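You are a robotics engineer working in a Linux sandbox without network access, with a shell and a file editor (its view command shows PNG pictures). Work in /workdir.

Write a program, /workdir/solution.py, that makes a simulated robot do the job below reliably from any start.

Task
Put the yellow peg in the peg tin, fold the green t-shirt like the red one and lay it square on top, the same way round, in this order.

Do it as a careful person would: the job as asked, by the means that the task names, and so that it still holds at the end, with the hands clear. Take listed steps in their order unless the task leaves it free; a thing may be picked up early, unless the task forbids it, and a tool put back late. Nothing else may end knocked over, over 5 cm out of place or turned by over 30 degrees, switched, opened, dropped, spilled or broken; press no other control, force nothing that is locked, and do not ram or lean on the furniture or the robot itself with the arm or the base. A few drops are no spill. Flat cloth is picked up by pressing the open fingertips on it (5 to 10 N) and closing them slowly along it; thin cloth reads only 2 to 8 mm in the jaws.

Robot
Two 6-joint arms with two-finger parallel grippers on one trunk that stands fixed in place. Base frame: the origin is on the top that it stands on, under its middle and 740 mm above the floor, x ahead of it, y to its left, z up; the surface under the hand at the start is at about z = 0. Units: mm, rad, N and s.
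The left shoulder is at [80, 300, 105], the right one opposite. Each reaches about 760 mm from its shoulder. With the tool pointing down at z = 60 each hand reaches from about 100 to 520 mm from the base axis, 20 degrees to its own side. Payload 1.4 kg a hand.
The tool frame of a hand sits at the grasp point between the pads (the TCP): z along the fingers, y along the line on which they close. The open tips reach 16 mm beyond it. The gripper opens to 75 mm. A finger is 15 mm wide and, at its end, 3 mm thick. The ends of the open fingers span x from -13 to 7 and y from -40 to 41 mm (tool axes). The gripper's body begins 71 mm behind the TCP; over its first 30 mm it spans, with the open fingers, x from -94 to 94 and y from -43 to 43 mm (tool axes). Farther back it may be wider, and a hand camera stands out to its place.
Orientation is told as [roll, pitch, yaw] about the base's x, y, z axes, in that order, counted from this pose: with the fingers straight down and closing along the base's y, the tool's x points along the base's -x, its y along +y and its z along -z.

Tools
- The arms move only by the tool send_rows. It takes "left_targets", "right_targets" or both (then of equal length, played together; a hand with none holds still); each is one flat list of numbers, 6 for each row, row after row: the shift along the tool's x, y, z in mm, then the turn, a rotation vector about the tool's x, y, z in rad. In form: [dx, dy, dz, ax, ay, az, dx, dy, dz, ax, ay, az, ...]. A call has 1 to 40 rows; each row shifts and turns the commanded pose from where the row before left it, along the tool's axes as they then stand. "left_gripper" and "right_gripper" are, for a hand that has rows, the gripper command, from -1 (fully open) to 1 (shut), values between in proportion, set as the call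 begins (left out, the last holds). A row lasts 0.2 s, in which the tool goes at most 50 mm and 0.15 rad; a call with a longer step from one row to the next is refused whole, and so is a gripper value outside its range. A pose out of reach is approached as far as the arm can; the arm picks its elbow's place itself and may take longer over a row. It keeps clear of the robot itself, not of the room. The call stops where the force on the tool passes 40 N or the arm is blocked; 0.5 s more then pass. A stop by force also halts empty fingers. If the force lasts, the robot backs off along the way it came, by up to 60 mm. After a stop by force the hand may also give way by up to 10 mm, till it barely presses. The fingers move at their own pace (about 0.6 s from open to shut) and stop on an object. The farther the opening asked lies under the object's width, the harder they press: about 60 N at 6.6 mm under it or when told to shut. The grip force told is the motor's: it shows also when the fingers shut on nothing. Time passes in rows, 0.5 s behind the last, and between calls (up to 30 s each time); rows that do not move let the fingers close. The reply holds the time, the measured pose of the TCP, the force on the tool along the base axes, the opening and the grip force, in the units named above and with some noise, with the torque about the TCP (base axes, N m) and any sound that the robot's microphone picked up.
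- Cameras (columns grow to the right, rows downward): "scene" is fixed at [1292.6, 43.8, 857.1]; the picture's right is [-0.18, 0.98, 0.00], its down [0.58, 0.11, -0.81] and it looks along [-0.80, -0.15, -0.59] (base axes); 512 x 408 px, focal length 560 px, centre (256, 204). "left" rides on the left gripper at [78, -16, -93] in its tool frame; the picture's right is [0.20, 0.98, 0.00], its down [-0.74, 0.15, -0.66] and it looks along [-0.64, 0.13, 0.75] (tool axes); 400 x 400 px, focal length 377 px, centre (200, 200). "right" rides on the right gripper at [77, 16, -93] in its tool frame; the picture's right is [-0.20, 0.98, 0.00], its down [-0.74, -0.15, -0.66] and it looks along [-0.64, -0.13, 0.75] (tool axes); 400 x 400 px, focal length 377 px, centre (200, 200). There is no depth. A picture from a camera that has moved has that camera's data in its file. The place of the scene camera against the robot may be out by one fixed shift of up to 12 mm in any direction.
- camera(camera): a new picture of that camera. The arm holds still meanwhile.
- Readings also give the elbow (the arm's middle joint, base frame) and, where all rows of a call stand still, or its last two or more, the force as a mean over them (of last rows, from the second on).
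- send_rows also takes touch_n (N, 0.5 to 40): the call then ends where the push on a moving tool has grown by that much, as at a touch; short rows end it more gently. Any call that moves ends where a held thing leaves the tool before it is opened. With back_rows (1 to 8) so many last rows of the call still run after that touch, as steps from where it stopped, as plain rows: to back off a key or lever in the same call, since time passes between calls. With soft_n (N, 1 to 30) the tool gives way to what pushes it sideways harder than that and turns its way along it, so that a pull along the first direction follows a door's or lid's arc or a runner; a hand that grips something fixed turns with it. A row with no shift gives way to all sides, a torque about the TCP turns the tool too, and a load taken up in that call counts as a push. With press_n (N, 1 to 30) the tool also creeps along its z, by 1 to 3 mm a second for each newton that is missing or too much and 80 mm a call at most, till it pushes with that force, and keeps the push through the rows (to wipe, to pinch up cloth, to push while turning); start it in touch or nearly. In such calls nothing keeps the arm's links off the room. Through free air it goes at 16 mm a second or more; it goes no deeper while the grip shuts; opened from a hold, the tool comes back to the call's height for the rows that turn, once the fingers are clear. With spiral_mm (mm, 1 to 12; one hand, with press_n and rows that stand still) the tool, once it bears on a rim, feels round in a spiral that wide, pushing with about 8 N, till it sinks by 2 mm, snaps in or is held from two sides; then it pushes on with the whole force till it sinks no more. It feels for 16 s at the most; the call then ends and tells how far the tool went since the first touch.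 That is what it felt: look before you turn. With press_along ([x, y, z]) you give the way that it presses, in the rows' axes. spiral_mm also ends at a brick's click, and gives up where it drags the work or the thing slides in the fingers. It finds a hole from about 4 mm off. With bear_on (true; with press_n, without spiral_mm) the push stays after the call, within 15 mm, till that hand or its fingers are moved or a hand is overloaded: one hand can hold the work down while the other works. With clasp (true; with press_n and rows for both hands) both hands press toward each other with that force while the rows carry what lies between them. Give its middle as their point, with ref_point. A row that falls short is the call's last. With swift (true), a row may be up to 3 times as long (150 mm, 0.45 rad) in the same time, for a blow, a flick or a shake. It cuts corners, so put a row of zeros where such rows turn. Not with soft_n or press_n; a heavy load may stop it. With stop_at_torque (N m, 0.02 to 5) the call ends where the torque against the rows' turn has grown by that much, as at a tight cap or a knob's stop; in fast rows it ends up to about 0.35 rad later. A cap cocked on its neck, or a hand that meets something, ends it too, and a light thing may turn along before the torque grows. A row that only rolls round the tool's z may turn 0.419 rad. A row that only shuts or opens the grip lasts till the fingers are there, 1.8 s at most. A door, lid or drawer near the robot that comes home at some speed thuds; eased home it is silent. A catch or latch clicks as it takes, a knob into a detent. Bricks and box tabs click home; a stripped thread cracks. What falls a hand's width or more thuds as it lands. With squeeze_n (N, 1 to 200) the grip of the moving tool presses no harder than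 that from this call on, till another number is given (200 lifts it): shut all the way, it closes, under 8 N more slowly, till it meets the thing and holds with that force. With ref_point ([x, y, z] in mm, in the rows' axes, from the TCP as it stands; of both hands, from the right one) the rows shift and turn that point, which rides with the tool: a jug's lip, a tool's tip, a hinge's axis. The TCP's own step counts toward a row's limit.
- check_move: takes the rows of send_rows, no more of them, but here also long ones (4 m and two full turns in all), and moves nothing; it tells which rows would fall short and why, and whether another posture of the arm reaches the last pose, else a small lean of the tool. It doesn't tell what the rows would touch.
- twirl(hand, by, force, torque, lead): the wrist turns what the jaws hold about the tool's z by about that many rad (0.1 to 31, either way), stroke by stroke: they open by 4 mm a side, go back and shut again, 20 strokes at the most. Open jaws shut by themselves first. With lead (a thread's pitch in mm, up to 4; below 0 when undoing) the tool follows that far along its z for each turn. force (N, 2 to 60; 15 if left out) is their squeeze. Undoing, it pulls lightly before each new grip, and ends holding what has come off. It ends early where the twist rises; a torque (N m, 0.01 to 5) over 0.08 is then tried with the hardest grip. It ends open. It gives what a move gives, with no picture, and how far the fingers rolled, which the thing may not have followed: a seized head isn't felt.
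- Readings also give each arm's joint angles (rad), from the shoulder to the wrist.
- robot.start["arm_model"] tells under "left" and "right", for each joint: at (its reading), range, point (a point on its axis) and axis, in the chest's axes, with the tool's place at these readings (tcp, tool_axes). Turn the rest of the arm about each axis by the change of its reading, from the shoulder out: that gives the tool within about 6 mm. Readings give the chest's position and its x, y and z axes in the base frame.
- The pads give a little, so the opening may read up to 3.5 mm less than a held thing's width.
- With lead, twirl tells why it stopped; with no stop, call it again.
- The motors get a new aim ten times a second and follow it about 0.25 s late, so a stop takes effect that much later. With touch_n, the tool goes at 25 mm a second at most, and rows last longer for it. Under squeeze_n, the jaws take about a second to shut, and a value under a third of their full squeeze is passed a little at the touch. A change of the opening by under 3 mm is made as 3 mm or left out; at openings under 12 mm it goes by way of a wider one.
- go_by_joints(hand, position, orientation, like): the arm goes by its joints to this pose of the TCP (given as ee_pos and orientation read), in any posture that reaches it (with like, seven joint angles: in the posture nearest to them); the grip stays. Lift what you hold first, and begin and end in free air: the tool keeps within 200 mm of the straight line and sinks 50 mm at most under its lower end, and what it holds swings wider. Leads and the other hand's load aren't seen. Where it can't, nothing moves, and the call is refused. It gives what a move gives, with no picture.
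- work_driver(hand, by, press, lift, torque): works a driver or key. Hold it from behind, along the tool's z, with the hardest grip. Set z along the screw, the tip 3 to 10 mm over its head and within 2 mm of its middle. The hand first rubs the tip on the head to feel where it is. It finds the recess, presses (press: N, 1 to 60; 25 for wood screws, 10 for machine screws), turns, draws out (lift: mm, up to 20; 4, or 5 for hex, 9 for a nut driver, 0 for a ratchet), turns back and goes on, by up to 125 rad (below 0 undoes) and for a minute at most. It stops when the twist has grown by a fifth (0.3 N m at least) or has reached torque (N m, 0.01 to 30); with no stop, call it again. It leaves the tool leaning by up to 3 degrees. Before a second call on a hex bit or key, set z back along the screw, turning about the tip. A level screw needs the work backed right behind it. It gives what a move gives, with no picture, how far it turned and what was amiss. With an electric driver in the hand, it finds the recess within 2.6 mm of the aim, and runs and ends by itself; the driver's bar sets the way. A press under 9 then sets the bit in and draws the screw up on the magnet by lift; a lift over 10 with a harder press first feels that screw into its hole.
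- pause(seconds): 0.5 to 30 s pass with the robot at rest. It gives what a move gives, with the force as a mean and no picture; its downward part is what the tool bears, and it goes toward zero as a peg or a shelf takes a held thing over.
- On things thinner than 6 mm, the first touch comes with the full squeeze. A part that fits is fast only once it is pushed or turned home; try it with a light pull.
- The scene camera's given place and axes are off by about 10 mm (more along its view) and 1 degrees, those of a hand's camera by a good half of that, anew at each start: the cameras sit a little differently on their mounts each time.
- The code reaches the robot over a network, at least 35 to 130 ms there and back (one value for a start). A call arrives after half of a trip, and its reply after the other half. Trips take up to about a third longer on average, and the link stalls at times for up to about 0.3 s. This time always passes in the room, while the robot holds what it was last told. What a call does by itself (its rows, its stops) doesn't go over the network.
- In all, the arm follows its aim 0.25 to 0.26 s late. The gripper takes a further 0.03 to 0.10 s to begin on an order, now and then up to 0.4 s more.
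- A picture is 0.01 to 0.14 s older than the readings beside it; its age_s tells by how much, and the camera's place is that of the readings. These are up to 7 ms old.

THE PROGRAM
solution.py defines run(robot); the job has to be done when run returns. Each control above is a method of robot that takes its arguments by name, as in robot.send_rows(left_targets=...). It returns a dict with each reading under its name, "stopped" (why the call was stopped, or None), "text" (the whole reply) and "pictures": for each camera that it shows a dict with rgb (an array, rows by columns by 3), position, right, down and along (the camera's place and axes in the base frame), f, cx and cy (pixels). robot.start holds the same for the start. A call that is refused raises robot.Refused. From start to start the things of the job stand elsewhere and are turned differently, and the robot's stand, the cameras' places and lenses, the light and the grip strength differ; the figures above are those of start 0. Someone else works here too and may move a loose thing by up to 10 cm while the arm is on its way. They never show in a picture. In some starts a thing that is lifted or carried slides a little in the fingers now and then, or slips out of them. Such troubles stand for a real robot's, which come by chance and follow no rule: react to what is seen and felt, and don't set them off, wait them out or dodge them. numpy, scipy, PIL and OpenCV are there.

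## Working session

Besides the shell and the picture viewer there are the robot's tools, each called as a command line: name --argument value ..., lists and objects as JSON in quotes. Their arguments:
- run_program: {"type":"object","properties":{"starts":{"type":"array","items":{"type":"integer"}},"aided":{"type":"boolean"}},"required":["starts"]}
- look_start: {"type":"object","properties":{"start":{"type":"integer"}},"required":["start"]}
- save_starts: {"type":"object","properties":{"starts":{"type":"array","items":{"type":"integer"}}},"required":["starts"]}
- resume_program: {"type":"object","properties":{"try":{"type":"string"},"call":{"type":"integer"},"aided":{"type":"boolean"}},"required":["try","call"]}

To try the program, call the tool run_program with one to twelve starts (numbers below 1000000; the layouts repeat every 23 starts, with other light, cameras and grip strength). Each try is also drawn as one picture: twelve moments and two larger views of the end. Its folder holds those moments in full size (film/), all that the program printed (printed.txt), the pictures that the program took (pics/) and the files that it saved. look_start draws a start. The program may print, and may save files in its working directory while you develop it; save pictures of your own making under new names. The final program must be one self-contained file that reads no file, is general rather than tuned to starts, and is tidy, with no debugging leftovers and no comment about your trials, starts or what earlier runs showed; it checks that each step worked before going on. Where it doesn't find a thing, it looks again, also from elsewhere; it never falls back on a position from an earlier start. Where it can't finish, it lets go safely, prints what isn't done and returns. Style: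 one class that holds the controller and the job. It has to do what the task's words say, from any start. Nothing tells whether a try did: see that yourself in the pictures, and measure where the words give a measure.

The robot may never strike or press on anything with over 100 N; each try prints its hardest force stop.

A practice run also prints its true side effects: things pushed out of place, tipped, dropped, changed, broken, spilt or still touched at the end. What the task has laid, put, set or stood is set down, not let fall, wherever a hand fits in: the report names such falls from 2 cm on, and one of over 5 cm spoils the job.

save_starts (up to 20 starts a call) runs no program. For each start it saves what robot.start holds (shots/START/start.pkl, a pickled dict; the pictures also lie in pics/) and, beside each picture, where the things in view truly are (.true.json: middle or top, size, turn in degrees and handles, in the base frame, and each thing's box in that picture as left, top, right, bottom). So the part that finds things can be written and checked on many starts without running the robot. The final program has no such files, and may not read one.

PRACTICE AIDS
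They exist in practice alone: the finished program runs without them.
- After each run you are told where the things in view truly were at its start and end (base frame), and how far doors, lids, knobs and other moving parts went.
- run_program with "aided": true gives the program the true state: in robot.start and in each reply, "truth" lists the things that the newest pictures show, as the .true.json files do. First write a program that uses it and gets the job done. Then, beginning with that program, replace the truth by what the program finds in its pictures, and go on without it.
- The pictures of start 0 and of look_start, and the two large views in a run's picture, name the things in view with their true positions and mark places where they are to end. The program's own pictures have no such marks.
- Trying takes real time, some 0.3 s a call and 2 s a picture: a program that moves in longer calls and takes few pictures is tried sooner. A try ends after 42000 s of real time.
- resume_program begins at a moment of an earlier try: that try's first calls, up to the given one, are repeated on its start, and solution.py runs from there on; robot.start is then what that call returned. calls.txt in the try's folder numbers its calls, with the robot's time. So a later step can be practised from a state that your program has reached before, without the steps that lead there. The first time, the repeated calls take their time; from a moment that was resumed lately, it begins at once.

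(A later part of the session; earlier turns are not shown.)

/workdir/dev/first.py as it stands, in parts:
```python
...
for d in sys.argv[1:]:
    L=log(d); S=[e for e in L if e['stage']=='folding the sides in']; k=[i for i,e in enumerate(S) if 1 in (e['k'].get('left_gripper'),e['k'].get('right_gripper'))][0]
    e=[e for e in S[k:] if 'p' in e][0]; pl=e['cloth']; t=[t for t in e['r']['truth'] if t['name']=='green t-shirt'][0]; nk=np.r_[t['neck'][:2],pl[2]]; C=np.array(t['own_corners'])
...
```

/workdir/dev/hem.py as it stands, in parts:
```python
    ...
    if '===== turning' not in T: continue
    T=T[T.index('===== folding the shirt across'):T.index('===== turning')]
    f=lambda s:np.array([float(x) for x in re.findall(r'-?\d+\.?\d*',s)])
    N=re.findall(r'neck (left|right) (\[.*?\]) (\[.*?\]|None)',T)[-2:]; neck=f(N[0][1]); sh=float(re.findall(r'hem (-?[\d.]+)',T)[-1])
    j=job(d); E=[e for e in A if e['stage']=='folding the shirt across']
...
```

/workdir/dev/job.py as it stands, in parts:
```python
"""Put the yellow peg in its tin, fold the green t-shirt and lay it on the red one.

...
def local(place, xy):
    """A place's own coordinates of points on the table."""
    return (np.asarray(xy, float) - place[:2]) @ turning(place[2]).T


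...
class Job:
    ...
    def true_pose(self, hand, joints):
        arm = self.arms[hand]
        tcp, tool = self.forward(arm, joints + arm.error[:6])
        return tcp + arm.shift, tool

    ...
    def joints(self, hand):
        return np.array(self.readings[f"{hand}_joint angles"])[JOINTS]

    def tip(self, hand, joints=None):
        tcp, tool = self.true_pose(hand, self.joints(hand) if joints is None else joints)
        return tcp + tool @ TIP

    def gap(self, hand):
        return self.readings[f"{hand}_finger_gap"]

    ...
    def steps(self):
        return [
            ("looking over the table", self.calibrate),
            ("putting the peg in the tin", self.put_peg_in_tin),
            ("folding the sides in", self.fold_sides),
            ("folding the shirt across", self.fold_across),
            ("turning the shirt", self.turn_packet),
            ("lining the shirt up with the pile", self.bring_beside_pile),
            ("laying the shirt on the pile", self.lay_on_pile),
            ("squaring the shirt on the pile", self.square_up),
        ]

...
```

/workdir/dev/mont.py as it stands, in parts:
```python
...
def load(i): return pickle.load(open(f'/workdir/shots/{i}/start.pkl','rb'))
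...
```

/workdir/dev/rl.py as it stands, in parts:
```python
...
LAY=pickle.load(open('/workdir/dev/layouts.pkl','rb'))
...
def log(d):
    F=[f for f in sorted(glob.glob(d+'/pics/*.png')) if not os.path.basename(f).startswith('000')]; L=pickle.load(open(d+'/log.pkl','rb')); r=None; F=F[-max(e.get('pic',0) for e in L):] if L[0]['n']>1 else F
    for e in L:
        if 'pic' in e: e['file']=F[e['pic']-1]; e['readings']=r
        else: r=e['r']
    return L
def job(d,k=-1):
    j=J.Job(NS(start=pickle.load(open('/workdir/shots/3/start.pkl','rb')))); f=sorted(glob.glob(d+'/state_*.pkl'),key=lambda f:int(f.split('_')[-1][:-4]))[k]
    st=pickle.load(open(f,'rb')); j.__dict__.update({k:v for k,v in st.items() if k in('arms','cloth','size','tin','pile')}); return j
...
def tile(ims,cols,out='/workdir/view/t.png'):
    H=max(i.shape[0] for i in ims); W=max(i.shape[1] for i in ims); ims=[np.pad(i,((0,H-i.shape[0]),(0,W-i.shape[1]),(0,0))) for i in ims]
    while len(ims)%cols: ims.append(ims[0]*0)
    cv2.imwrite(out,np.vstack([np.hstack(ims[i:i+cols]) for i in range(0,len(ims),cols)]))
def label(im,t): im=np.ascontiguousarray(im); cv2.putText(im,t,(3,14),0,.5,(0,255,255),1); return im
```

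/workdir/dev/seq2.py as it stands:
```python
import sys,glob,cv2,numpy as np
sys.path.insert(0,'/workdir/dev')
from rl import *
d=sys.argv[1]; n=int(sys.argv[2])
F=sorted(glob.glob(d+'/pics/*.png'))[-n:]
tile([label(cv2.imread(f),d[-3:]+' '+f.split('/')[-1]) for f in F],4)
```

View /workdir/view/t.png

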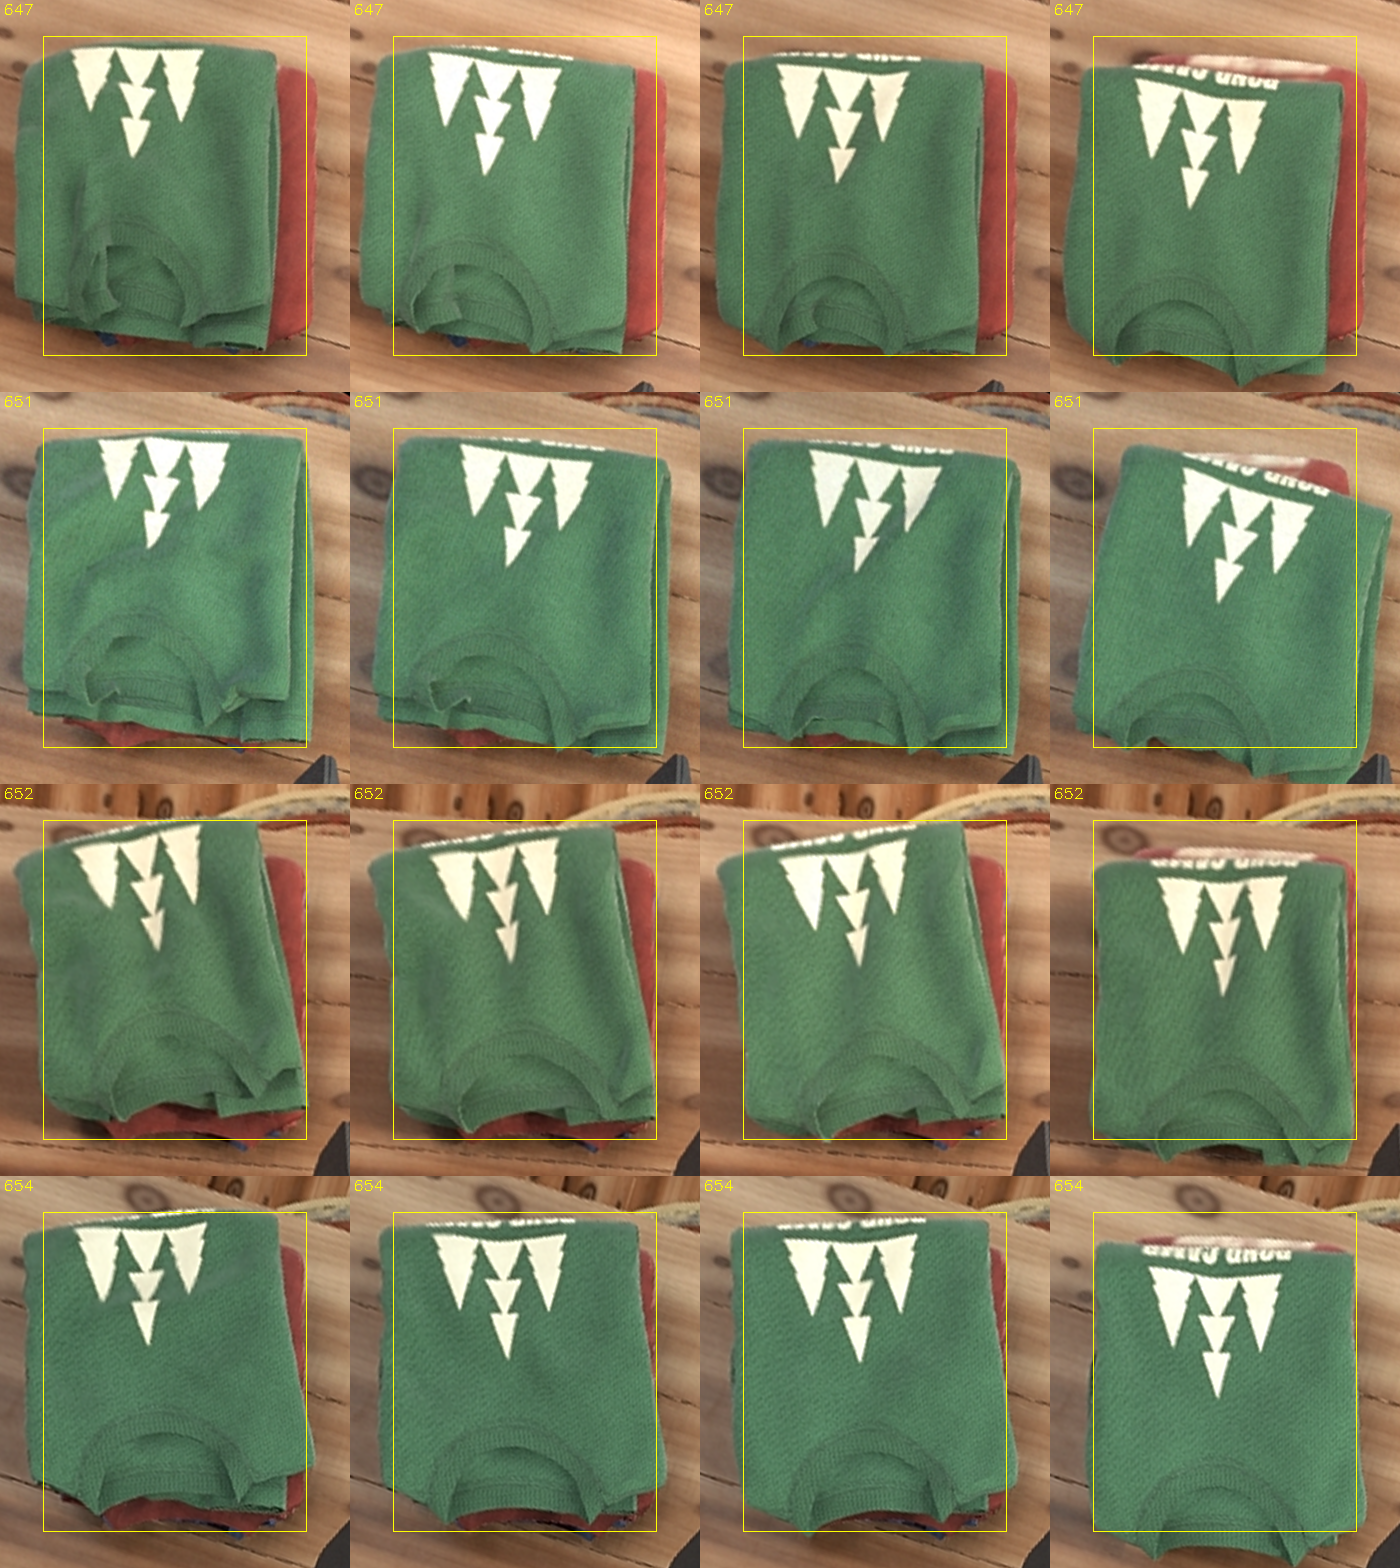

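```bash
cd /workdir && awk '/===== turning/,0' runs/053_start647/out.txt | grep -v TRUTH | cut -c1-170 | sed 's/  */ /g' | head -62; cd dev; python3 - <<'E'
from rl import *
L=log('../runs/053_start647')
last=None
for e in L:
    for t in e['r'].get('truth') or []:
        if t['name']=='folded red t-shirt':
            k=(t['centre'],t['yaw'])
            if k!=last: print(e['n'],e['stage'],k)
            last=k
E
```

```text
#97 t=233.1 w=1401 ===== turning the shirt
#99 t=235.8 w=1411 find the red shirt pic 30 [440. 468. 15.] 1.06
 truth {'centre': [444.0, 461.0, 31.0], 'yaw': 104.0, 'tilt': 0, 'foot_top_z': [21.0, 42.0]}
#101 t=242.5 w=1452 stroke left [462. 48. 8.] err [ 1. -0. 10.] F [ 6. -2. 6.] gap 75.0
#102 t=249.1 w=1736 stroke left [403. 154. 7.] err [3. 4. 9.] F [ 3. -2. 5.] gap 75.0
#103 t=250.1 w=1770 stroke left [402. 153. 7.] err [5. 8. 9.] F [ 3. -0. 5.] gap 75.0
#104 t=251.4 w=1803 rise left [401. 158. 74.] err [-1. 4. -6.] F [-3. 1. -3.] gap 75.0
#106 t=258.1 w=1823 find the folded shirt pic 31 [405.6 166.9 10.9 215.1 181.9] 1
 truth {'centre': [410.0, 165.0, 12.0], 'top_z': 37.0, 'own_corners': [[306.0, 110.0, 8.0], [298.0, 188.0, 6.0], [383.0, 169.0, 9.0], [373.0, 195.0, 11.0]], 'neck': 
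#106 t=258.1 w=1823 ===== lining the shirt up with the pile
#108 t=260.6 w=1831 find the red shirt pic 32 [442. 468. 15.] 1.0
 truth {'centre': [444.0, 461.0, 31.0], 'yaw': 104.0, 'tilt': 0, 'foot_top_z': [21.0, 42.0]}
#110 t=268.6 w=1867 stroke left [407. 166. 8.] err [ 1. -1. 10.] F [0. 0. 4.] gap 75.0
#111 t=270.4 w=1911 stroke left [465. 238. 7.] err [-7. -5. 9.] F [-9. -1. 1.] gap 75.0
#112 t=271.4 w=1936 stroke left [471. 243. 7.] err [-7. -5. 9.] F [-6. -1. 2.] gap 75.0
#113 t=272.7 w=1966 rise left [470. 243. 83.] err [-1. -0. 3.] F [-10. 1. -3.] gap 75.0
#115 t=277.1 w=1980 find the folded shirt pic 33 [466.7 240.3 14.4 216.5 181. ] 1
 truth {'centre': [472.0, 238.0, 12.0], 'top_z': 35.0, 'own_corners': [[372.0, 176.0, 8.0], [359.0, 253.0, 6.0], [445.0, 240.0, 10.0], [434.0, 265.0, 11.0]], 'neck':
#117 t=279.4 w=1988 find the red shirt pic 34 [444. 468. 15.] 1.0
 truth {'centre': [444.0, 461.0, 31.0], 'yaw': 104.0, 'tilt': 0, 'foot_top_z': [21.0, 42.0]}
#117 t=279.4 w=1988 ===== laying the shirt on the pile
#119 t=286.8 w=2023 pinch left [438. 313. 12.] err [ 3. -0. 15.] F [-0. -0. 4.] gap 55.9
#120 t=288.5 w=2092 pinch left [439. 313. 9.] err [ 4. -0. 12.] F [0. 0. 4.] gap 3.4
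#121 t=289.7 w=2135 let_go left [440. 312. 9.] err [ 0. -1. 1.] F [-1. -0. 1.] gap 30.2
#122 t=291.1 w=2178 rise left [440. 312. 124.] err [ 0. -0. -6.] F [-3. -2. -3.] gap 30.2
#124 t=294.6 w=2193 find the folded shirt pic 35 [465.1 247.8 13.9 215.7 181.1] 1
 truth {'centre': [469.0, 245.0, 12.0], 'top_z': 34.0, 'own_corners': [[369.0, 183.0, 8.0], [358.0, 261.0, 6.0], [442.0, 247.0, 10.0], [431.0, 272.0, 11.0]], 'neck':
#126 t=296.6 w=2201 find the red shirt pic 36 [440. 468. 15.] 1.0
#128 t=305.1 w=2228 find the red shirt pic 37 [442. 466. 15.] 1.14
 truth {'centre': [444.0, 461.0, 31.0], 'yaw': 104.0, 'tilt': 0, 'foot_top_z': [21.0, 42.0]}
#130 t=312.7 w=2273 pinch left [439. 315. 13.] err [ 4. -6. 19.] F [-1. -2. 6.] gap 55.9
#131 t=318.8 w=2485 pinch left [439. 315. 5.] err [ 5. -6. 12.] F [ 2. -1. 5.] gap 6.5
#132 t=322.8 w=2609 draw_onto_pile left [428. 519. 64.] err [0. 1. 6.] F [6. 6. 5.] gap 6.3
#133 t=324.5 w=2652 draw_onto_pile left [416. 553. 115.] err [-2. 1. 3.] F [-7. -8. -4.] gap 30.2
#134 t=325.9 w=2659 rise left [415. 553. 141.] err [-1. 0. 1.] F [-5. -5. -4.] gap 30.2
#134 t=325.9 w=2659 ===== squaring the shirt on the pile
#136 t=330.2 w=2671 find the folded shirt pic 38 [440.9 486.3 11.6 211.1 184.1] 1
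 truth {'centre': [446.0, 481.0, 54.0], 'top_z': 82.0, 'own_corners': [[341.0, 420.0, 51.0], [340.0, 502.0, 49.0], [419.0, 485.0, 51.0], [410.0, 511.0, 52.0]], 'neck
#136 t=330.2 w=2671 REP hull [-108. -72.] [106. 113.] ang -3 fold 15 collar 22
#136 t=330.2 w=2671 REP true [[-111, -67], [103, -69], [89, 105], [-91, 103]] ang 0 hem [-110. -91.] neck [-81. 37.] top 82.0 red [ 2. -14.]
#138 t=337.3 w=2705 stroke left [409. 407. 53.] err [1. 2. 7.] F [2. 2. 3.] gap 39.9
#139 t=339.1 w=2761 stroke left [399. 404. 50.] err [12. 5. 4.] F [5. 2. 3.] gap 39.9
#140 t=340.0 w=2793 stroke left [386. 400. 49.] err [10. 5. 3.] F [5. 3. 3.] gap 39.9
#141 t=341.4 w=2827 rise left [385. 400. 128.] err [-0. 0. -0.] F [-5. -2. -3.] gap 39.9
#143 t=346.0 w=2840 find the folded shirt pic 39 [436.2 485.6 11.2 206.2 188.8] 1
 truth {'centre': [442.0, 478.0, 54.0], 'top_z': 78.0, 'own_corners': [[338.0, 417.0, 51.0], [339.0, 502.0, 49.0], [416.0, 484.0, 51.0], [408.0, 511.0, 52.0]], 'neck
#143 t=346.0 w=2840 REP hull [-110. -76.] [101. 116.] ang -3 fold 17 collar 22
#143 t=346.0 w=2840 REP true [[-113, -72], [93, -77], [93, 100], [-95, 100]] ang -1 hem [-113. -92.] neck [-91. 37.] top 78.0 red [ 2. -14.]
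#145 t=352.8 w=2872 stroke left [383. 504. 54.] err [-0. 2. 8.] F [1. 1. 2.] gap 39.9
#146 t=354.6 w=2920 stroke left [376. 504. 52.] err [15. 8. 6.] F [6. 2. 5.] gap 39.9
#147 t=355.8 w=2954 stroke left [360. 496. 51.] err [14. 8. 5.] F [4. 3. 4.] gap 39.9
#148 t=357.1 w=2987 rise left [360. 496. 128.] err [-1. -0. -0.] F [-2. -2. -1.] gap 39.9
#150 t=361.4 w=3003 find the folded shirt pic 40 [433.6 483.1 13. 207.2 186. ] 1
 truth {'centre': [439.0, 478.0, 53.0], 'top_z': 75.0, 'own_corners': [[337.0, 415.0, 51.0], [334.0, 499.0, 47.0], [414.0, 483.0, 51.0], [404.0, 509.0, 53.0]], 'neck
#150 t=361.4 w=3003 REP hull [-111. -75.] [ 97. 112.] ang -1 fold 16 collar 20
#150 t=361.4 w=3003 REP true [[-112, -73], [94, -75], [90, 101], [-95, 106]] ang -1 hem [-115. -98.] neck [-95. 35.] top 75.0 red [ 2. -14.]
#152 t=368.5 w=3034 stroke left [403. 401. 49.] err [0. 2. 3.] F [4. 1. 3.] gap 39.9
#153 t=370.2 w=3083 stroke left [376. 394. 48.] err [11. 5. 2.] F [5. 2. 3.] gap 39.9
#154 t=371.2 w=3111 stroke left [364. 389. 48.] err [11. 6. 2.] F [6. 3. 3.] gap 39.9
#155 t=372.6 w=3145 rise left [362. 390. 123.] err [-2. 0. -5.] F [-3. -1. -3.] gap 39.9
#157 t=377.2 w=3160 find the folded shirt pic 41 [422.1 478.6 9.9 206.6 186.6] 1
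 truth {'centre': [428.0, 472.0, 53.0], 'top_z': 76.0, 'own_corners': [[325.0, 413.0, 42.0], [327.0, 499.0, 43.0], [404.0, 479.0, 51.0], [396.0, 506.0, 53.0]], 'neck
1 looking over the table ([444.0, 461.0, 31.0], 104.0)
130 laying the shirt on the pile ([444.0, 446.0, 70.0], 107.0)
131 laying the shirt on the pile ([449.0, 448.0, 31.0], 101.0)
153 squaring the shirt on the pile ([448.0, 448.0, 31.0], 101.0)
```

```bash
cd /workdir/dev; python3 - <<'E'
from rl import *
L=log('../runs/053_start647')
j=job('../runs/053_start647')
for e in L:
    if 124<=e['n']<=133:
        r=e['r']; j.readings=r
        print(e['n'],e['name'],r['time'],e['k'],j.tip('left').round(),np.round(r['left_contact_force']),r['left_elbow'],r['stopped'],[l for l in r['text'].split('\n') if 'sound' in l or 'hear' in l or 'thud' in l])
        for t in r.get('truth') or []:
            if 'folded' in t['name']: print('     ',{k:v for k,v in t.items() if k not in('size','box')})
E
ls ../runs/053_start647/film; cd ..; python3 dev/seq2.py runs/053_start647 8
```

```text
00_0s.png
01_27s.png
02_49s.png
03_79s.png
04_99s.png
05_124s.png
06_151s.png
07_192s.png
08_228s.png
09_289s.png
10_340s.png
11_386s.pngTraceback (most recent call last):
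  File "<stdin>", line 7, in <module>
KeyError: 'time'
```

View /workdir/view/t.png

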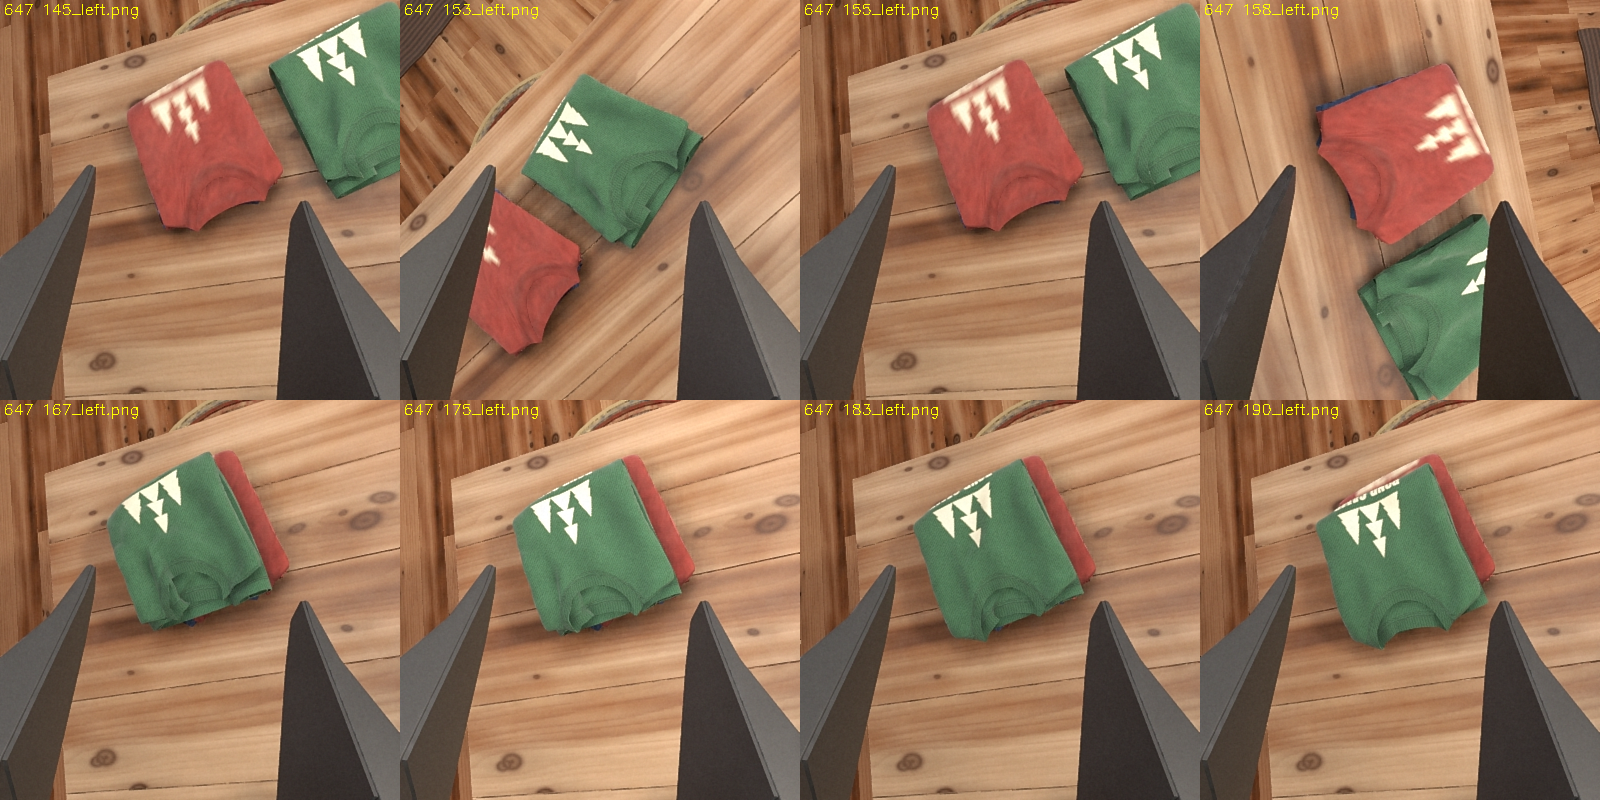

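```bash
cd /workdir/dev; python3 - <<'E'
from rl import *
L=log('../runs/053_start647')
j=job('../runs/053_start647')
for e in L:
    if 127<=e['n']<=132:
        r=e['r']
        if e['name']!='camera':
            j.readings=r
            print(e['n'],e['name'],r['time'],e['k'],j.tip('left').round(),np.round(r['left_contact_force']),r['left_elbow'],r['stopped'])
            if e['n'] in(130,131): print(r['text'][:300])
        for t in r.get('truth') or []:
            if 'folded' in t['name']: print('     ',e['n'],{k:v for k,v in t.items() if k not in('size','box')})
# any earlier run in which the red one was seen off its height?
for d in sorted(glob.glob('../runs/0[2-5]*')):
    try: A=pickle.load(open(d+'/log.pkl','rb'))
    except: continue
    for nm in ('folded red t-shirt','peg tin','yellow peg'):
        Z=[(e['n'],e['stage'][:6],t['centre']) for e in A for t in e['r'].get('truth') or [] if t['name']==nm and not (nm=='yellow peg' and e['stage'][:3]=='put')]
        if nm=='yellow peg':
            Z=[z for z in Z if z[1]=='lookin']
        if Z and np.ptp([z[2] for z in Z],axis=0).max()>8: print(d,nm,Z[0],Z[-1],np.ptp([z[2] for z in Z],axis=0))
E
```

```text
127 send_rows 305.1 {'left_gripper': -1.0} [281. 425. 340.] [1. 0. 2.] [-44.9, 309.9, 337.0] None
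      127 {'name': 'folded red t-shirt', 'centre': [444.0, 461.0, 31.0], 'yaw': 104.0, 'tilt': 0, 'foot_top_z': [21.0, 42.0]}
      127 {'name': 'folded blue t-shirt', 'centre': [442.0, 463.0, 10.0], 'yaw': 102.0, 'tilt': 0, 'foot_top_z': [-2.0, 22.0]}
      128 {'name': 'folded red t-shirt', 'centre': [444.0, 461.0, 31.0], 'yaw': 104.0, 'tilt': 0, 'foot_top_z': [21.0, 42.0]}
      128 {'name': 'folded blue t-shirt', 'centre': [442.0, 463.0, 10.0], 'yaw': 102.0, 'tilt': 0, 'foot_top_z': [-2.0, 22.0]}
129 send_rows 310.3 {'left_gripper': -0.4933333333333334} [434. 322.  87.] [ 3. -1.  3.] [139.0, 316.1, 362.0] None
      129 {'name': 'folded red t-shirt', 'centre': [444.0, 461.0, 31.0], 'yaw': 104.0, 'tilt': 0, 'foot_top_z': [21.0, 42.0]}
      129 {'name': 'folded blue t-shirt', 'centre': [442.0, 463.0, 10.0], 'yaw': 102.0, 'tilt': 0, 'foot_top_z': [-2.0, 22.0]}
130 send_rows 312.7 {'left_gripper': -0.4933333333333334} [439. 315.  13.] [-1. -2.  6.] [156.1, 320.1, 356.9] None
time: 312.7
left_ee_pos: [428.9, 319.9, 30.2]
left_orientation: [-0.337, -0.295, 0.316]
left_contact_force: [-1.0, -1.6, 6.0]
left_ft_torque: [0.07, 0.17, -0.01]
left_finger_gap: 55.9
left_gripper_force: 0.0
left_joint angles: [-0.201, 0.298, 0.0, 1.895, 0.616, 1.269, 0.115]
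left_elbow: [156.1, 320.
      130 {'name': 'folded red t-shirt', 'centre': [444.0, 446.0, 70.0], 'yaw': 107.0, 'tilt': 29, 'foot_top_z': [6.0, 135.0]}
      130 {'name': 'folded blue t-shirt', 'centre': [442.0, 463.0, 10.0], 'yaw': 102.0, 'tilt': 0, 'foot_top_z': [-2.0, 22.0]}
131 send_rows 318.8 {'left_gripper': 1.0} [439. 315.   5.] [ 2. -1.  5.] [160.2, 320.8, 356.0] None
time: 318.8
left_ee_pos: [430.4, 320.8, 23.4]
left_orientation: [-0.344, -0.292, 0.316]
left_contact_force: [1.6, -0.6, 5.2]
left_ft_torque: [-0.03, 0.1, 0.04]
left_finger_gap: 6.5
left_gripper_force: 27.7
left_joint angles: [-0.206, 0.318, 0.0, 1.901, 0.597, 1.26, 0.11]
left_elbow: [160.2, 320.8, 3
      131 {'name': 'folded red t-shirt', 'centre': [449.0, 448.0, 31.0], 'yaw': 101.0, 'tilt': 0, 'foot_top_z': [21.0, 42.0]}
      131 {'name': 'folded blue t-shirt', 'centre': [442.0, 463.0, 10.0], 'yaw': 102.0, 'tilt': 0, 'foot_top_z': [-2.0, 22.0]}
132 send_rows 322.8 {} [428. 519.  64.] [6. 6. 5.] [189.8, 394.1, 329.2] None
      132 {'name': 'folded blue t-shirt', 'centre': [442.0, 463.0, 10.0], 'yaw': 102.0, 'tilt': 0, 'foot_top_z': [-2.0, 22.0]}
      132 {'name': 'folded red t-shirt', 'centre': [449.0, 448.0, 31.0], 'yaw': 101.0, 'tilt': 0, 'foot_top_z': [21.0, 42.0]}Traceback (most recent call last):
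  File "<stdin>", line 18, in <module>
KeyError: 'stage'
```

```bash
cd /workdir/dev; cat > room.py <<'E'
from rl import *
for d in sorted(sum((glob.glob('../runs/%s_*'%b) for b in sys.argv[1:]),[])):
    try: A=pickle.load(open(d+'/log.pkl','rb')); j=job(d)
    except Exception as x: continue
    st=int(d[-3:]); T=LAY[st%23]['folded red t-shirt']; P=np.r_[T['centre'][:2],T['yaw']-90]
    E=[e for e in A if e.get('stage','').startswith('laying') and e['name']=='send_rows']
    for a,e in zip(E,E[1:]):
        if e['k'].get('left_gripper')!=1: continue
        j.readings=a['r']; tcp,R=j.true_pose('left',j.joints('left')); g=j.gap('left')
        y=R[:,1]*np.sign(J.local(P,P[:2]+R[:2,1])[1]); tip=tcp+R@J.TIP+y*(g/2+3); up=-R[:,2]; at=tip+up*(42-tip[2])/up[2]
        G=[t for t in a['r'].get('truth') or [] if t['name']=='folded red t-shirt']; G2=[t for b in E for t in b['r'].get('truth') or [] if t['name']=='folded red t-shirt']
        print(d[8:11],st,'tip',J.local(j.pile,tip[:2]).round(),'at42 bel',J.local(j.pile,at[:2]).round(),'true',J.local(P,at[:2]).round()[1],'packet',J.local(j.pile,j.cloth[:2]).round(),j.size.round()[1],'gap',e['r']['left_finger_gap'],'tilt',G and G[0]['tilt'],'red',G2 and J.local(P,G2[-1]['centre'][:2]).round())
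E
python3 room.py 048 049 051 053 | sed 's/\. / /g; s/\.\]/]/g; s/  */ /g'
```

```text
048 577 tip [ -13 -118] at42 bel [ -16 -108] true -105.0 packet [ -1 -229] 180.0 gap 5.6 tilt 0 red [0 0]
048 579 tip [-137 -115] at42 bel [-156 -104] true -102.0 packet [-126 -227] 187.0 gap 4.6 tilt 0 red [0 0]
048 583 tip [ -21 -124] at42 bel [ -46 -115] true -107.0 packet [ -8 -236] 183.0 gap 3.9 tilt 0 red [0 0]
048 584 tip [ -14 -121] at42 bel [ -21 -109] true -113.0 packet [ -1 -225] 173.0 gap 7.8 tilt 0 red [0 0]
048 585 tip [ -47 -116] at42 bel [ -67 -106] true -101.0 packet [ -35 -226] 185.0 gap 4.6 tilt 12 red [ 1 -0]
048 588 tip [ -11 -115] at42 bel [ -24 -105] true -100.0 packet [ 8 -225] 185.0 gap 6.3 tilt 0 red [0 0]
048 589 tip [ -19 -120] at42 bel [ -28 -110] true -106.0 packet [ -7 -228] 178.0 gap 5.6 tilt 0 red [0 0]
048 590 tip [ -16 -117] at42 bel [ -21 -106] true -96.0 packet [ -0 -228] 180.0 gap 5.2 tilt 0 red [0 0]
048 591 tip [-105 -116] at42 bel [-122 -105] true -104.0 packet [ -94 -225] 181.0 gap 5.4 tilt 0 red [0 0]
048 593 tip [ -12 -118] at42 bel [ -39 -108] true -103.0 packet [ 4 -226] 181.0 gap 5.3 tilt 0 red [0 0]
048 594 tip [ -20 -116] at42 bel [ -34 -105] true -101.0 packet [ -11 -229] 190.0 gap 4.8 tilt 0 red [0 1]
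048 597 tip [ -22 -115] at42 bel [ -36 -105] true -100.0 packet [ -11 -226] 184.0 gap 4.2 tilt 1 red [0 0]
049 598 tip [ -17 -117] at42 bel [ -32 -106] true -100.0 packet [ -10 -224] 183.0 gap 5.0 tilt 1 red [0 0]
049 600 tip [ -10 -114] at42 bel [ -15 -103] true -103.0 packet [ 11 -224] 185.0 gap 7.6 tilt 0 red [0 0]
049 602 tip [-130 -121] at42 bel [-152 -111] true -111.0 packet [-124 -228] 178.0 gap 5.7 tilt 0 red [0 0]
049 606 tip [ -3 -120] at42 bel [ -30 -112] true -104.0 packet [ 2 -234] 187.0 gap 4.2 tilt 1 red [0 1]
049 607 tip [ -12 -116] at42 bel [ -18 -106] true -105.0 packet [ 3 -232] 191.0 gap 5.8 tilt 0 red [0 0]
049 608 tip [ -36 -116] at42 bel [ -57 -106] true -102.0 packet [ -32 -226] 184.0 gap 5.0 tilt 8 red [0 0]
049 611 tip [ -14 -125] at42 bel [ -23 -115] true -110.0 packet [ 1 -231] 171.0 gap 5.0 tilt 0 red [0 0]
049 612 tip [ -15 -119] at42 bel [ -27 -108] true -102.0 packet [ -6 -226] 179.0 gap 4.3 tilt 0 red [0 0]
049 613 tip [ -21 -121] at42 bel [ -26 -111] true -99.0 packet [ -2 -232] 183.0 gap 4.2 tilt 0 red [0 0]
049 614 tip [-104 -114] at42 bel [-120 -104] true -103.0 packet [ -97 -225] 188.0 gap 5.4 tilt 0 red [0 0]
049 616 tip [ -12 -117] at42 bel [ -34 -107] true -103.0 packet [ -6 -225] 180.0 gap 4.6 tilt 1 red [0 0]
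049 617 tip [ -13 -115] at42 bel [ -27 -105] true -100.0 packet [ -7 -224] 183.0 gap 7.7 tilt 0 red [0 1]
051 622 tip [ -17 -118] at42 bel [ -27 -107] true -107.0 packet [ -7 -227] 182.0 gap 4.6 tilt 0 red [0 0]
051 624 tip [ -42 -121] at42 bel [ -52 -108] true -102.0 packet [ -32 -228] 181.0 gap 5.2 tilt 8 red [0 0]
051 626 tip [ -23 -114] at42 bel [ -34 -103] true -100.0 packet [ -10 -227] 188.0 gap 5.0 tilt 0 red [0 0]
051 627 tip [ -11 -120] at42 bel [ -16 -109] true -107.0 packet [ 5 -229] 181.0 gap 6.2 tilt 0 red [0 0]
051 628 tip [ -18 -122] at42 bel [ -28 -111] true -108.0 packet [ -6 -230] 181.0 gap 5.0 tilt 0 red [0 0]
051 632 tip [ -13 -123] at42 bel [ -19 -113] true -107.0 packet [ 2 -231] 181.0 gap 6.2 tilt 0 red [0 0]
051 633 tip [ -3 -114] at42 bel [ -8 -104] true -98.0 packet [ 12 -228] 198.0 gap 5.5 tilt 1 red [-0 1]
051 638 tip [ -15 -119] at42 bel [ -19 -109] true -107.0 packet [ -5 -231] 182.0 gap 5.9 tilt 0 red [0 0]
051 640 tip [ -15 -118] at42 bel [ -30 -107] true -102.0 packet [ -10 -226] 181.0 gap 5.5 tilt 0 red [0 1]
051 641 tip [ -14 -116] at42 bel [ -26 -106] true -105.0 packet [ 2 -227] 187.0 gap 6.3 tilt 0 red [0 0]
051 642 tip [ -11 -118] at42 bel [ -22 -107] true -104.0 packet [ 4 -233] 193.0 gap 5.6 tilt 0 red [0 0]
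051 643 tip [ -17 -122] at42 bel [ -30 -112] true -105.0 packet [ -8 -229] 178.0 gap 5.4 tilt 0 red [0 0]
053 647 tip [ -43 -117] at42 bel [ -54 -106] true -101.0 packet [ -34 -217] 181.0 gap 3.4 tilt 0 red [ 2 -14]
053 647 tip [ -42 -116] at42 bel [ -53 -102] true -98.0 packet [ -34 -217] 181.0 gap 6.5 tilt 29 red [ 2 -14]
053 651 tip [ -19 -116] at42 bel [ -32 -105] true -103.0 packet [ -9 -231] 192.0 gap 4.6 tilt 0 red [0 0]
053 652 tip [ -6 -118] at42 bel [ -30 -110] true -99.0 packet [ -6 -226] 179.0 gap 4.8 tilt 2 red [0 1]
053 654 tip [ -50 -116] at42 bel [ -72 -105] true -104.0 packet [ -42 -228] 191.0 gap 5.0 tilt 2 red [0 0]
```

```bash
cd /workdir/dev; cat > hem2.py <<'E'
from rl import *
import re
R=[]
for d in sorted(sum((glob.glob('../runs/%s_*'%b) for b in sys.argv[1:]),[])):
    try: A=pickle.load(open(d+'/log.pkl','rb')); j=job(d)
    except: continue
    T=open(d+'/out.txt').read()
    if '===== turning' not in T: continue
    T=T[T.index('===== folding the shirt across'):T.index('===== turning')]
    f=lambda s:np.array([float(x) for x in re.findall(r'-?\d+\.?\d*',s)])
    N=re.findall(r'neck (left|right) (\[.*?\]) (\[.*?\]|None)',T)[-2:]; neck=f(N[0][1]); sh=float(re.findall(r'hem (-?[\d.]+)',T)[-1])
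    E=[e for e in A if e['stage']=='folding the shirt across']
    S=[e for e in E if e['name']=='send_rows']; ks=[i for i,e in enumerate(S) if e['k'].get('left_gripper')==1 or e['k'].get('right_gripper')==1]; k=ks[-1]
    def tips(e): j.readings=e['r']; return np.array([J.local(neck,j.tip(h)[:2])[0] for h in J.HANDS])
    def G(E): return [t for e in E for t in (e['r'].get('truth') or []) if t['name']=='green t-shirt'][-1]
    def hn(t,P): return J.local(P,np.array(t['own_corners'])[:2,:2])[:,0]-J.local(P,t['neck'][:2])[0]
    t=G(E); P=LAY[int(d[-3:])%23]['folded red t-shirt']; P=np.r_[P['centre'][:2],P['yaw']+90]
    t0=G([e for e in E if e['n']<S[ks[0]]['n']]); n0=J.local(neck,t0['neck'][:2])[0]
    a=hn(t,neck); b=hn(G([e for e in A if e['stage'][:3] in 'lin']),P); c=hn(G([e for e in A if e['stage'][:3] in 'lay']),P); z=hn(G(A),P)
    hem=J.local(neck,np.array(t['own_corners'])[:2,:2])[:,0].mean()
    g=[S[k]['r'][h+'_finger_gap'] for h in J.HANDS]
    print(d[8:11],d[-3:],len(ks),'gap',g,'shut-n0',(tips(S[k])-n0).round(),'hemerr %3.0f'%(sh-hem+434.5),'end-hem',(tips(S[k+2])-hem).round(),'H-N fold',a.round(),'lined %3.0f'%b.mean(),'landed',c.round(),'end',z.round())
    R.append([a.mean(),b.mean(),c.mean(),z.mean(),np.mean(g),(tips(S[k])-n0).mean(),sh-hem+434.5,(tips(S[k+2])-hem).mean()])
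R=np.array(R); print(R.mean(0).round(1),R.std(0).round(1)); print(np.corrcoef(R.T)[[0,3]].round(2))
E
python3 hem2.py 049 051 053 | sed 's/\. / /g; s/\.\]/]/g; s/  */ /g'
```

```text
049 598 1 gap [2.7, 3.4] shut-n0 [19 15] hemerr 4 end-hem [-42 -43] H-N fold [11 3] lined 11 landed [15 4] end [13 10]
049 600 1 gap [2.5, 3.2] shut-n0 [19 13] hemerr -1 end-hem [-48 -48] H-N fold [ 8 11] lined 9 landed [15 8] end [12 6]
049 602 1 gap [2.5, 3.1] shut-n0 [23 9] hemerr -1 end-hem [-47 -44] H-N fold [12 5] lined 11 landed [18 3] end [15 7]
049 606 1 gap [2.9, 3.6] shut-n0 [28 15] hemerr 1 end-hem [-42 -45] H-N fold [ 3 -3] lined 4 landed [ 6 -19] end [ 3 -18]
049 607 1 gap [2.5, 3.2] shut-n0 [36 4] hemerr -153 end-hem [-33 -50] H-N fold [18 0] lined 10 landed [19 4] end [13 -1]
049 608 1 gap [3.2, 3.1] shut-n0 [32 10] hemerr 3 end-hem [-43 -45] H-N fold [14 4] lined 13 landed [19 4] end [16 4]
049 611 1 gap [4.0, 3.4] shut-n0 [25 11] hemerr 4 end-hem [-42 -41] H-N fold [-4 -4] lined -1 landed [ 6 -8] end [ 2 -11]
049 612 1 gap [3.6, 2.9] shut-n0 [20 21] hemerr 17 end-hem [-30 -28] H-N fold [-7 -9] lined -6 landed [ -0 -15] end [ -5 -15]
049 613 1 gap [2.8, 3.1] shut-n0 [21 7] hemerr 10 end-hem [-40 -27] H-N fold [16 4] lined 12 landed [24 2] end [20 0]
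049 614 1 gap [3.2, 3.2] shut-n0 [31 7] hemerr -142 end-hem [-38 -50] H-N fold [11 3] lined 11 landed [14 7] end [7 2]
049 616 1 gap [3.5, 3.8] shut-n0 [23 11] hemerr -2 end-hem [-50 -47] H-N fold [0 2] lined 3 landed [11 -4] end [ 8 -9]
049 617 1 gap [1.5, 3.6] shut-n0 [17 14] hemerr -12 end-hem [-61 -61] H-N fold [30 24] lined 32 landed [41 20] end [34 22]
051 622 1 gap [3.5, 3.2] shut-n0 [23 12] hemerr 6 end-hem [-40 -40] H-N fold [ 5 -5] lined 1 landed [ 9 -7] end [ 4 -3]
051 624 1 gap [2.9, 2.9] shut-n0 [23 9] hemerr -2 end-hem [-50 -47] H-N fold [18 4] lined 15 landed [24 5] end [22 9]
051 626 1 gap [2.6, 3.4] shut-n0 [25 4] hemerr 3 end-hem [-45 -43] H-N fold [8 6] lined 11 landed [9 4] end [6 4]
051 627 1 gap [2.9, 3.4] shut-n0 [19 18] hemerr 6 end-hem [-41 -43] H-N fold [9 4] lined 10 landed [12 -4] end [ 5 -11]
051 628 1 gap [2.9, 3.2] shut-n0 [30 7] hemerr 1 end-hem [-47 -45] H-N fold [8 9] lined 10 landed [15 2] end [8 0]
051 632 1 gap [4.1, 3.2] shut-n0 [18 21] hemerr 5 end-hem [-44 -42] H-N fold [14 5] lined 11 landed [21 1] end [15 -5]
051 633 1 gap [1.6, 3.1] shut-n0 [22 15] hemerr 2 end-hem [-48 -46] H-N fold [25 10] lined 25 landed [35 9] end [32 9]
051 638 1 gap [3.1, 3.1] shut-n0 [28 12] hemerr 8 end-hem [-42 -39] H-N fold [11 2] lined 10 landed [16 0] end [12 -4]
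051 640 1 gap [3.0, 3.2] shut-n0 [20 13] hemerr -1 end-hem [-47 -48] H-N fold [10 6] lined 12 landed [15 6] end [13 10]
051 641 1 gap [2.5, 3.6] shut-n0 [24 13] hemerr 8 end-hem [-39 -41] H-N fold [ 4 -4] lined 5 landed [10 -2] end [ 5 -5]
051 642 1 gap [4.7, 3.4] shut-n0 [35 7] hemerr -3 end-hem [-46 -50] H-N fold [8 2] lined 4 landed [12 -7] end [ 5 -13]
051 643 1 gap [2.5, 3.2] shut-n0 [24 13] hemerr -1 end-hem [-47 -49] H-N fold [16 20] lined 18 landed [23 14] end [19 17]
053 647 1 gap [2.7, 2.9] shut-n0 [17 11] hemerr -0 end-hem [-49 -47] H-N fold [19 10] lined 15 landed [29 10] end [ 13 -10]
053 651 1 gap [2.3, 3.2] shut-n0 [22 9] hemerr 0 end-hem [-47 -45] H-N fold [13 17] lined 18 landed [30 19] end [26 8]
053 652 1 gap [3.2, 3.1] shut-n0 [31 13] hemerr 2 end-hem [-41 -42] H-N fold [10 2] lined 15 landed [14 13] end [12 1]
053 654 1 gap [3.2, 4.0] shut-n0 [27 13] hemerr 3 end-hem [-45 -41] H-N fold [ 4 -5] lined 2 landed [ 8 -4] end [ -3 -23]
[ 7.5 10.3 9.6 5.6 3.1 18 -8.4 -44.1] [ 7 7.5 8.5 9.3 0.4 2.3 39 5.5]
[[ 1 0.96 0.94 0.86 -0.68 -0.43 -0.11 -0.71]
 [ 0.86 0.89 0.87 1 -0.73 -0.46 -0.06 -0.56]]
```

```bash
cd /workdir/dev; cat >> hem2.py <<'E'
if os.environ.get('FIT'):
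    X=np.array(X_); Y=np.array(Y_); ok=abs(X[:,3]+44)<25
    for k,nm in enumerate(('fold L','fold R','landed L','landed R')):
        c,*_=np.linalg.lstsq(X[ok]-[0,3.1,3.1,-44],Y[ok,k],rcond=None); print(nm,c.round(1),'res',np.std(Y[ok,k]-(X[ok]-[0,3.1,3.1,-44])@c).round(1),'sd',Y[ok,k].std().round(1))
E
sed -i 's/^R=\[\]/R=[]; X_=[]; Y_=[]/; s/^    R.append/    X_.append([1,*g,(tips(S[k+2])-hem).mean()]); Y_.append([*a,*c]); R.append/' hem2.py; FIT=1 python3 hem2.py 048 049 051 053 | tail -7; python3 hem2.py 048 | sed 's/\. / /g; s/\.\]/]/g; s/  */ /g' | head -12; cd ..; python3 dev/seq2.py runs/052_start647 22; python3 - <<'E'
import cv2,glob,sys
sys.path.insert(0,'/workdir/dev')
from rl import *
ims=[]
for st in (652,654,644,646,650,655):
    F=sorted(glob.glob('/workdir/runs/052_start%d/pics/*.png'%st)); k=max(i for i,f in enumerate(F) if 'right' in f)
    for f in F[k-1:k+1]: ims.append(label(cv2.resize(cv2.imread(f)[20:260,70:330],None,fx=1.3,fy=1.3),'%d '%st+f.split('/')[-1]))
tile(ims,4)
E
```

```text
[  9.3  11.9  11.3   7.7   3.1  18.1  -5.6 -46.7] [ 7.2  7.6  8.4  9.1  0.3  2.4 33.   6.3]
[[ 1.    0.96  0.94  0.89 -0.48 -0.37 -0.05 -0.77]
 [ 0.89  0.91  0.9   1.   -0.56 -0.35 -0.01 -0.64]]
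fold L [ 11.5  -4.  -11.1  -0.8] res 4.5 sd 7.8
fold R [ 4.8 -2.6 -6.9 -0.9] res 4.4 sd 7.6
landed L [ 17.7  -5.3 -10.4  -1. ] res 5.5 sd 9.5
landed R [  2.8  -4.6 -10.2  -0.7] res 5.9 sd 8.5
048 577 1 gap [2.9, 3.0] shut-n0 [15 11] hemerr 0 end-hem [-55 -54] H-N fold [18 11] lined 17 landed [26 3] end [23 6]
048 579 1 gap [2.7, 3.4] shut-n0 [25 11] hemerr -2 end-hem [-59 -54] H-N fold [16 12] lined 16 landed [31 6] end [21 5]
048 583 1 gap [3.3, 3.2] shut-n0 [33 10] hemerr 2 end-hem [-54 -52] H-N fold [18 12] lined 22 landed [31 4] end [31 4]
048 584 1 gap [4.0, 3.2] shut-n0 [24 12] hemerr 2 end-hem [-51 -51] H-N fold [ 4 10] lined 7 landed [12 -2] end [ 4 -4]
048 585 1 gap [2.7, 2.9] shut-n0 [26 10] hemerr 2 end-hem [-52 -52] H-N fold [16 17] lined 19 landed [25 14] end [19 9]
048 588 1 gap [3.0, 3.3] shut-n0 [22 13] hemerr -3 end-hem [-57 -57] H-N fold [23 20] lined 21 landed [30 15] end [27 13]
048 589 1 gap [2.8, 3.5] shut-n0 [18 20] hemerr 8 end-hem [-46 -45] H-N fold [ 5 -0] lined 4 landed [ 5 -5] end [ 6 -4]
048 590 1 gap [4.2, 2.8] shut-n0 [21 5] hemerr -2 end-hem [-55 -57] H-N fold [27 18] lined 27 landed [30 17] end [27 16]
048 591 1 gap [2.7, 3.8] shut-n0 [27 17] hemerr 4 end-hem [-51 -49] H-N fold [15 9] lined 14 landed [31 9] end [27 7]
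048 593 1 gap [2.9, 3.2] shut-n0 [28 8] hemerr -2 end-hem [-53 -54] H-N fold [18 13] lined 16 landed [28 9] end [21 5]
048 594 1 gap [2.4, 3.1] shut-n0 [21 15] hemerr 2 end-hem [-51 -55] H-N fold [19 -0] lined 13 landed [28 -3] end [26 -8]
048 597 1 gap [3.9, 2.9] shut-n0 [31 12] hemerr 2 end-hem [-50 -50] H-N fold [17 9] lined 15 landed [22 7] end [15 5]
```

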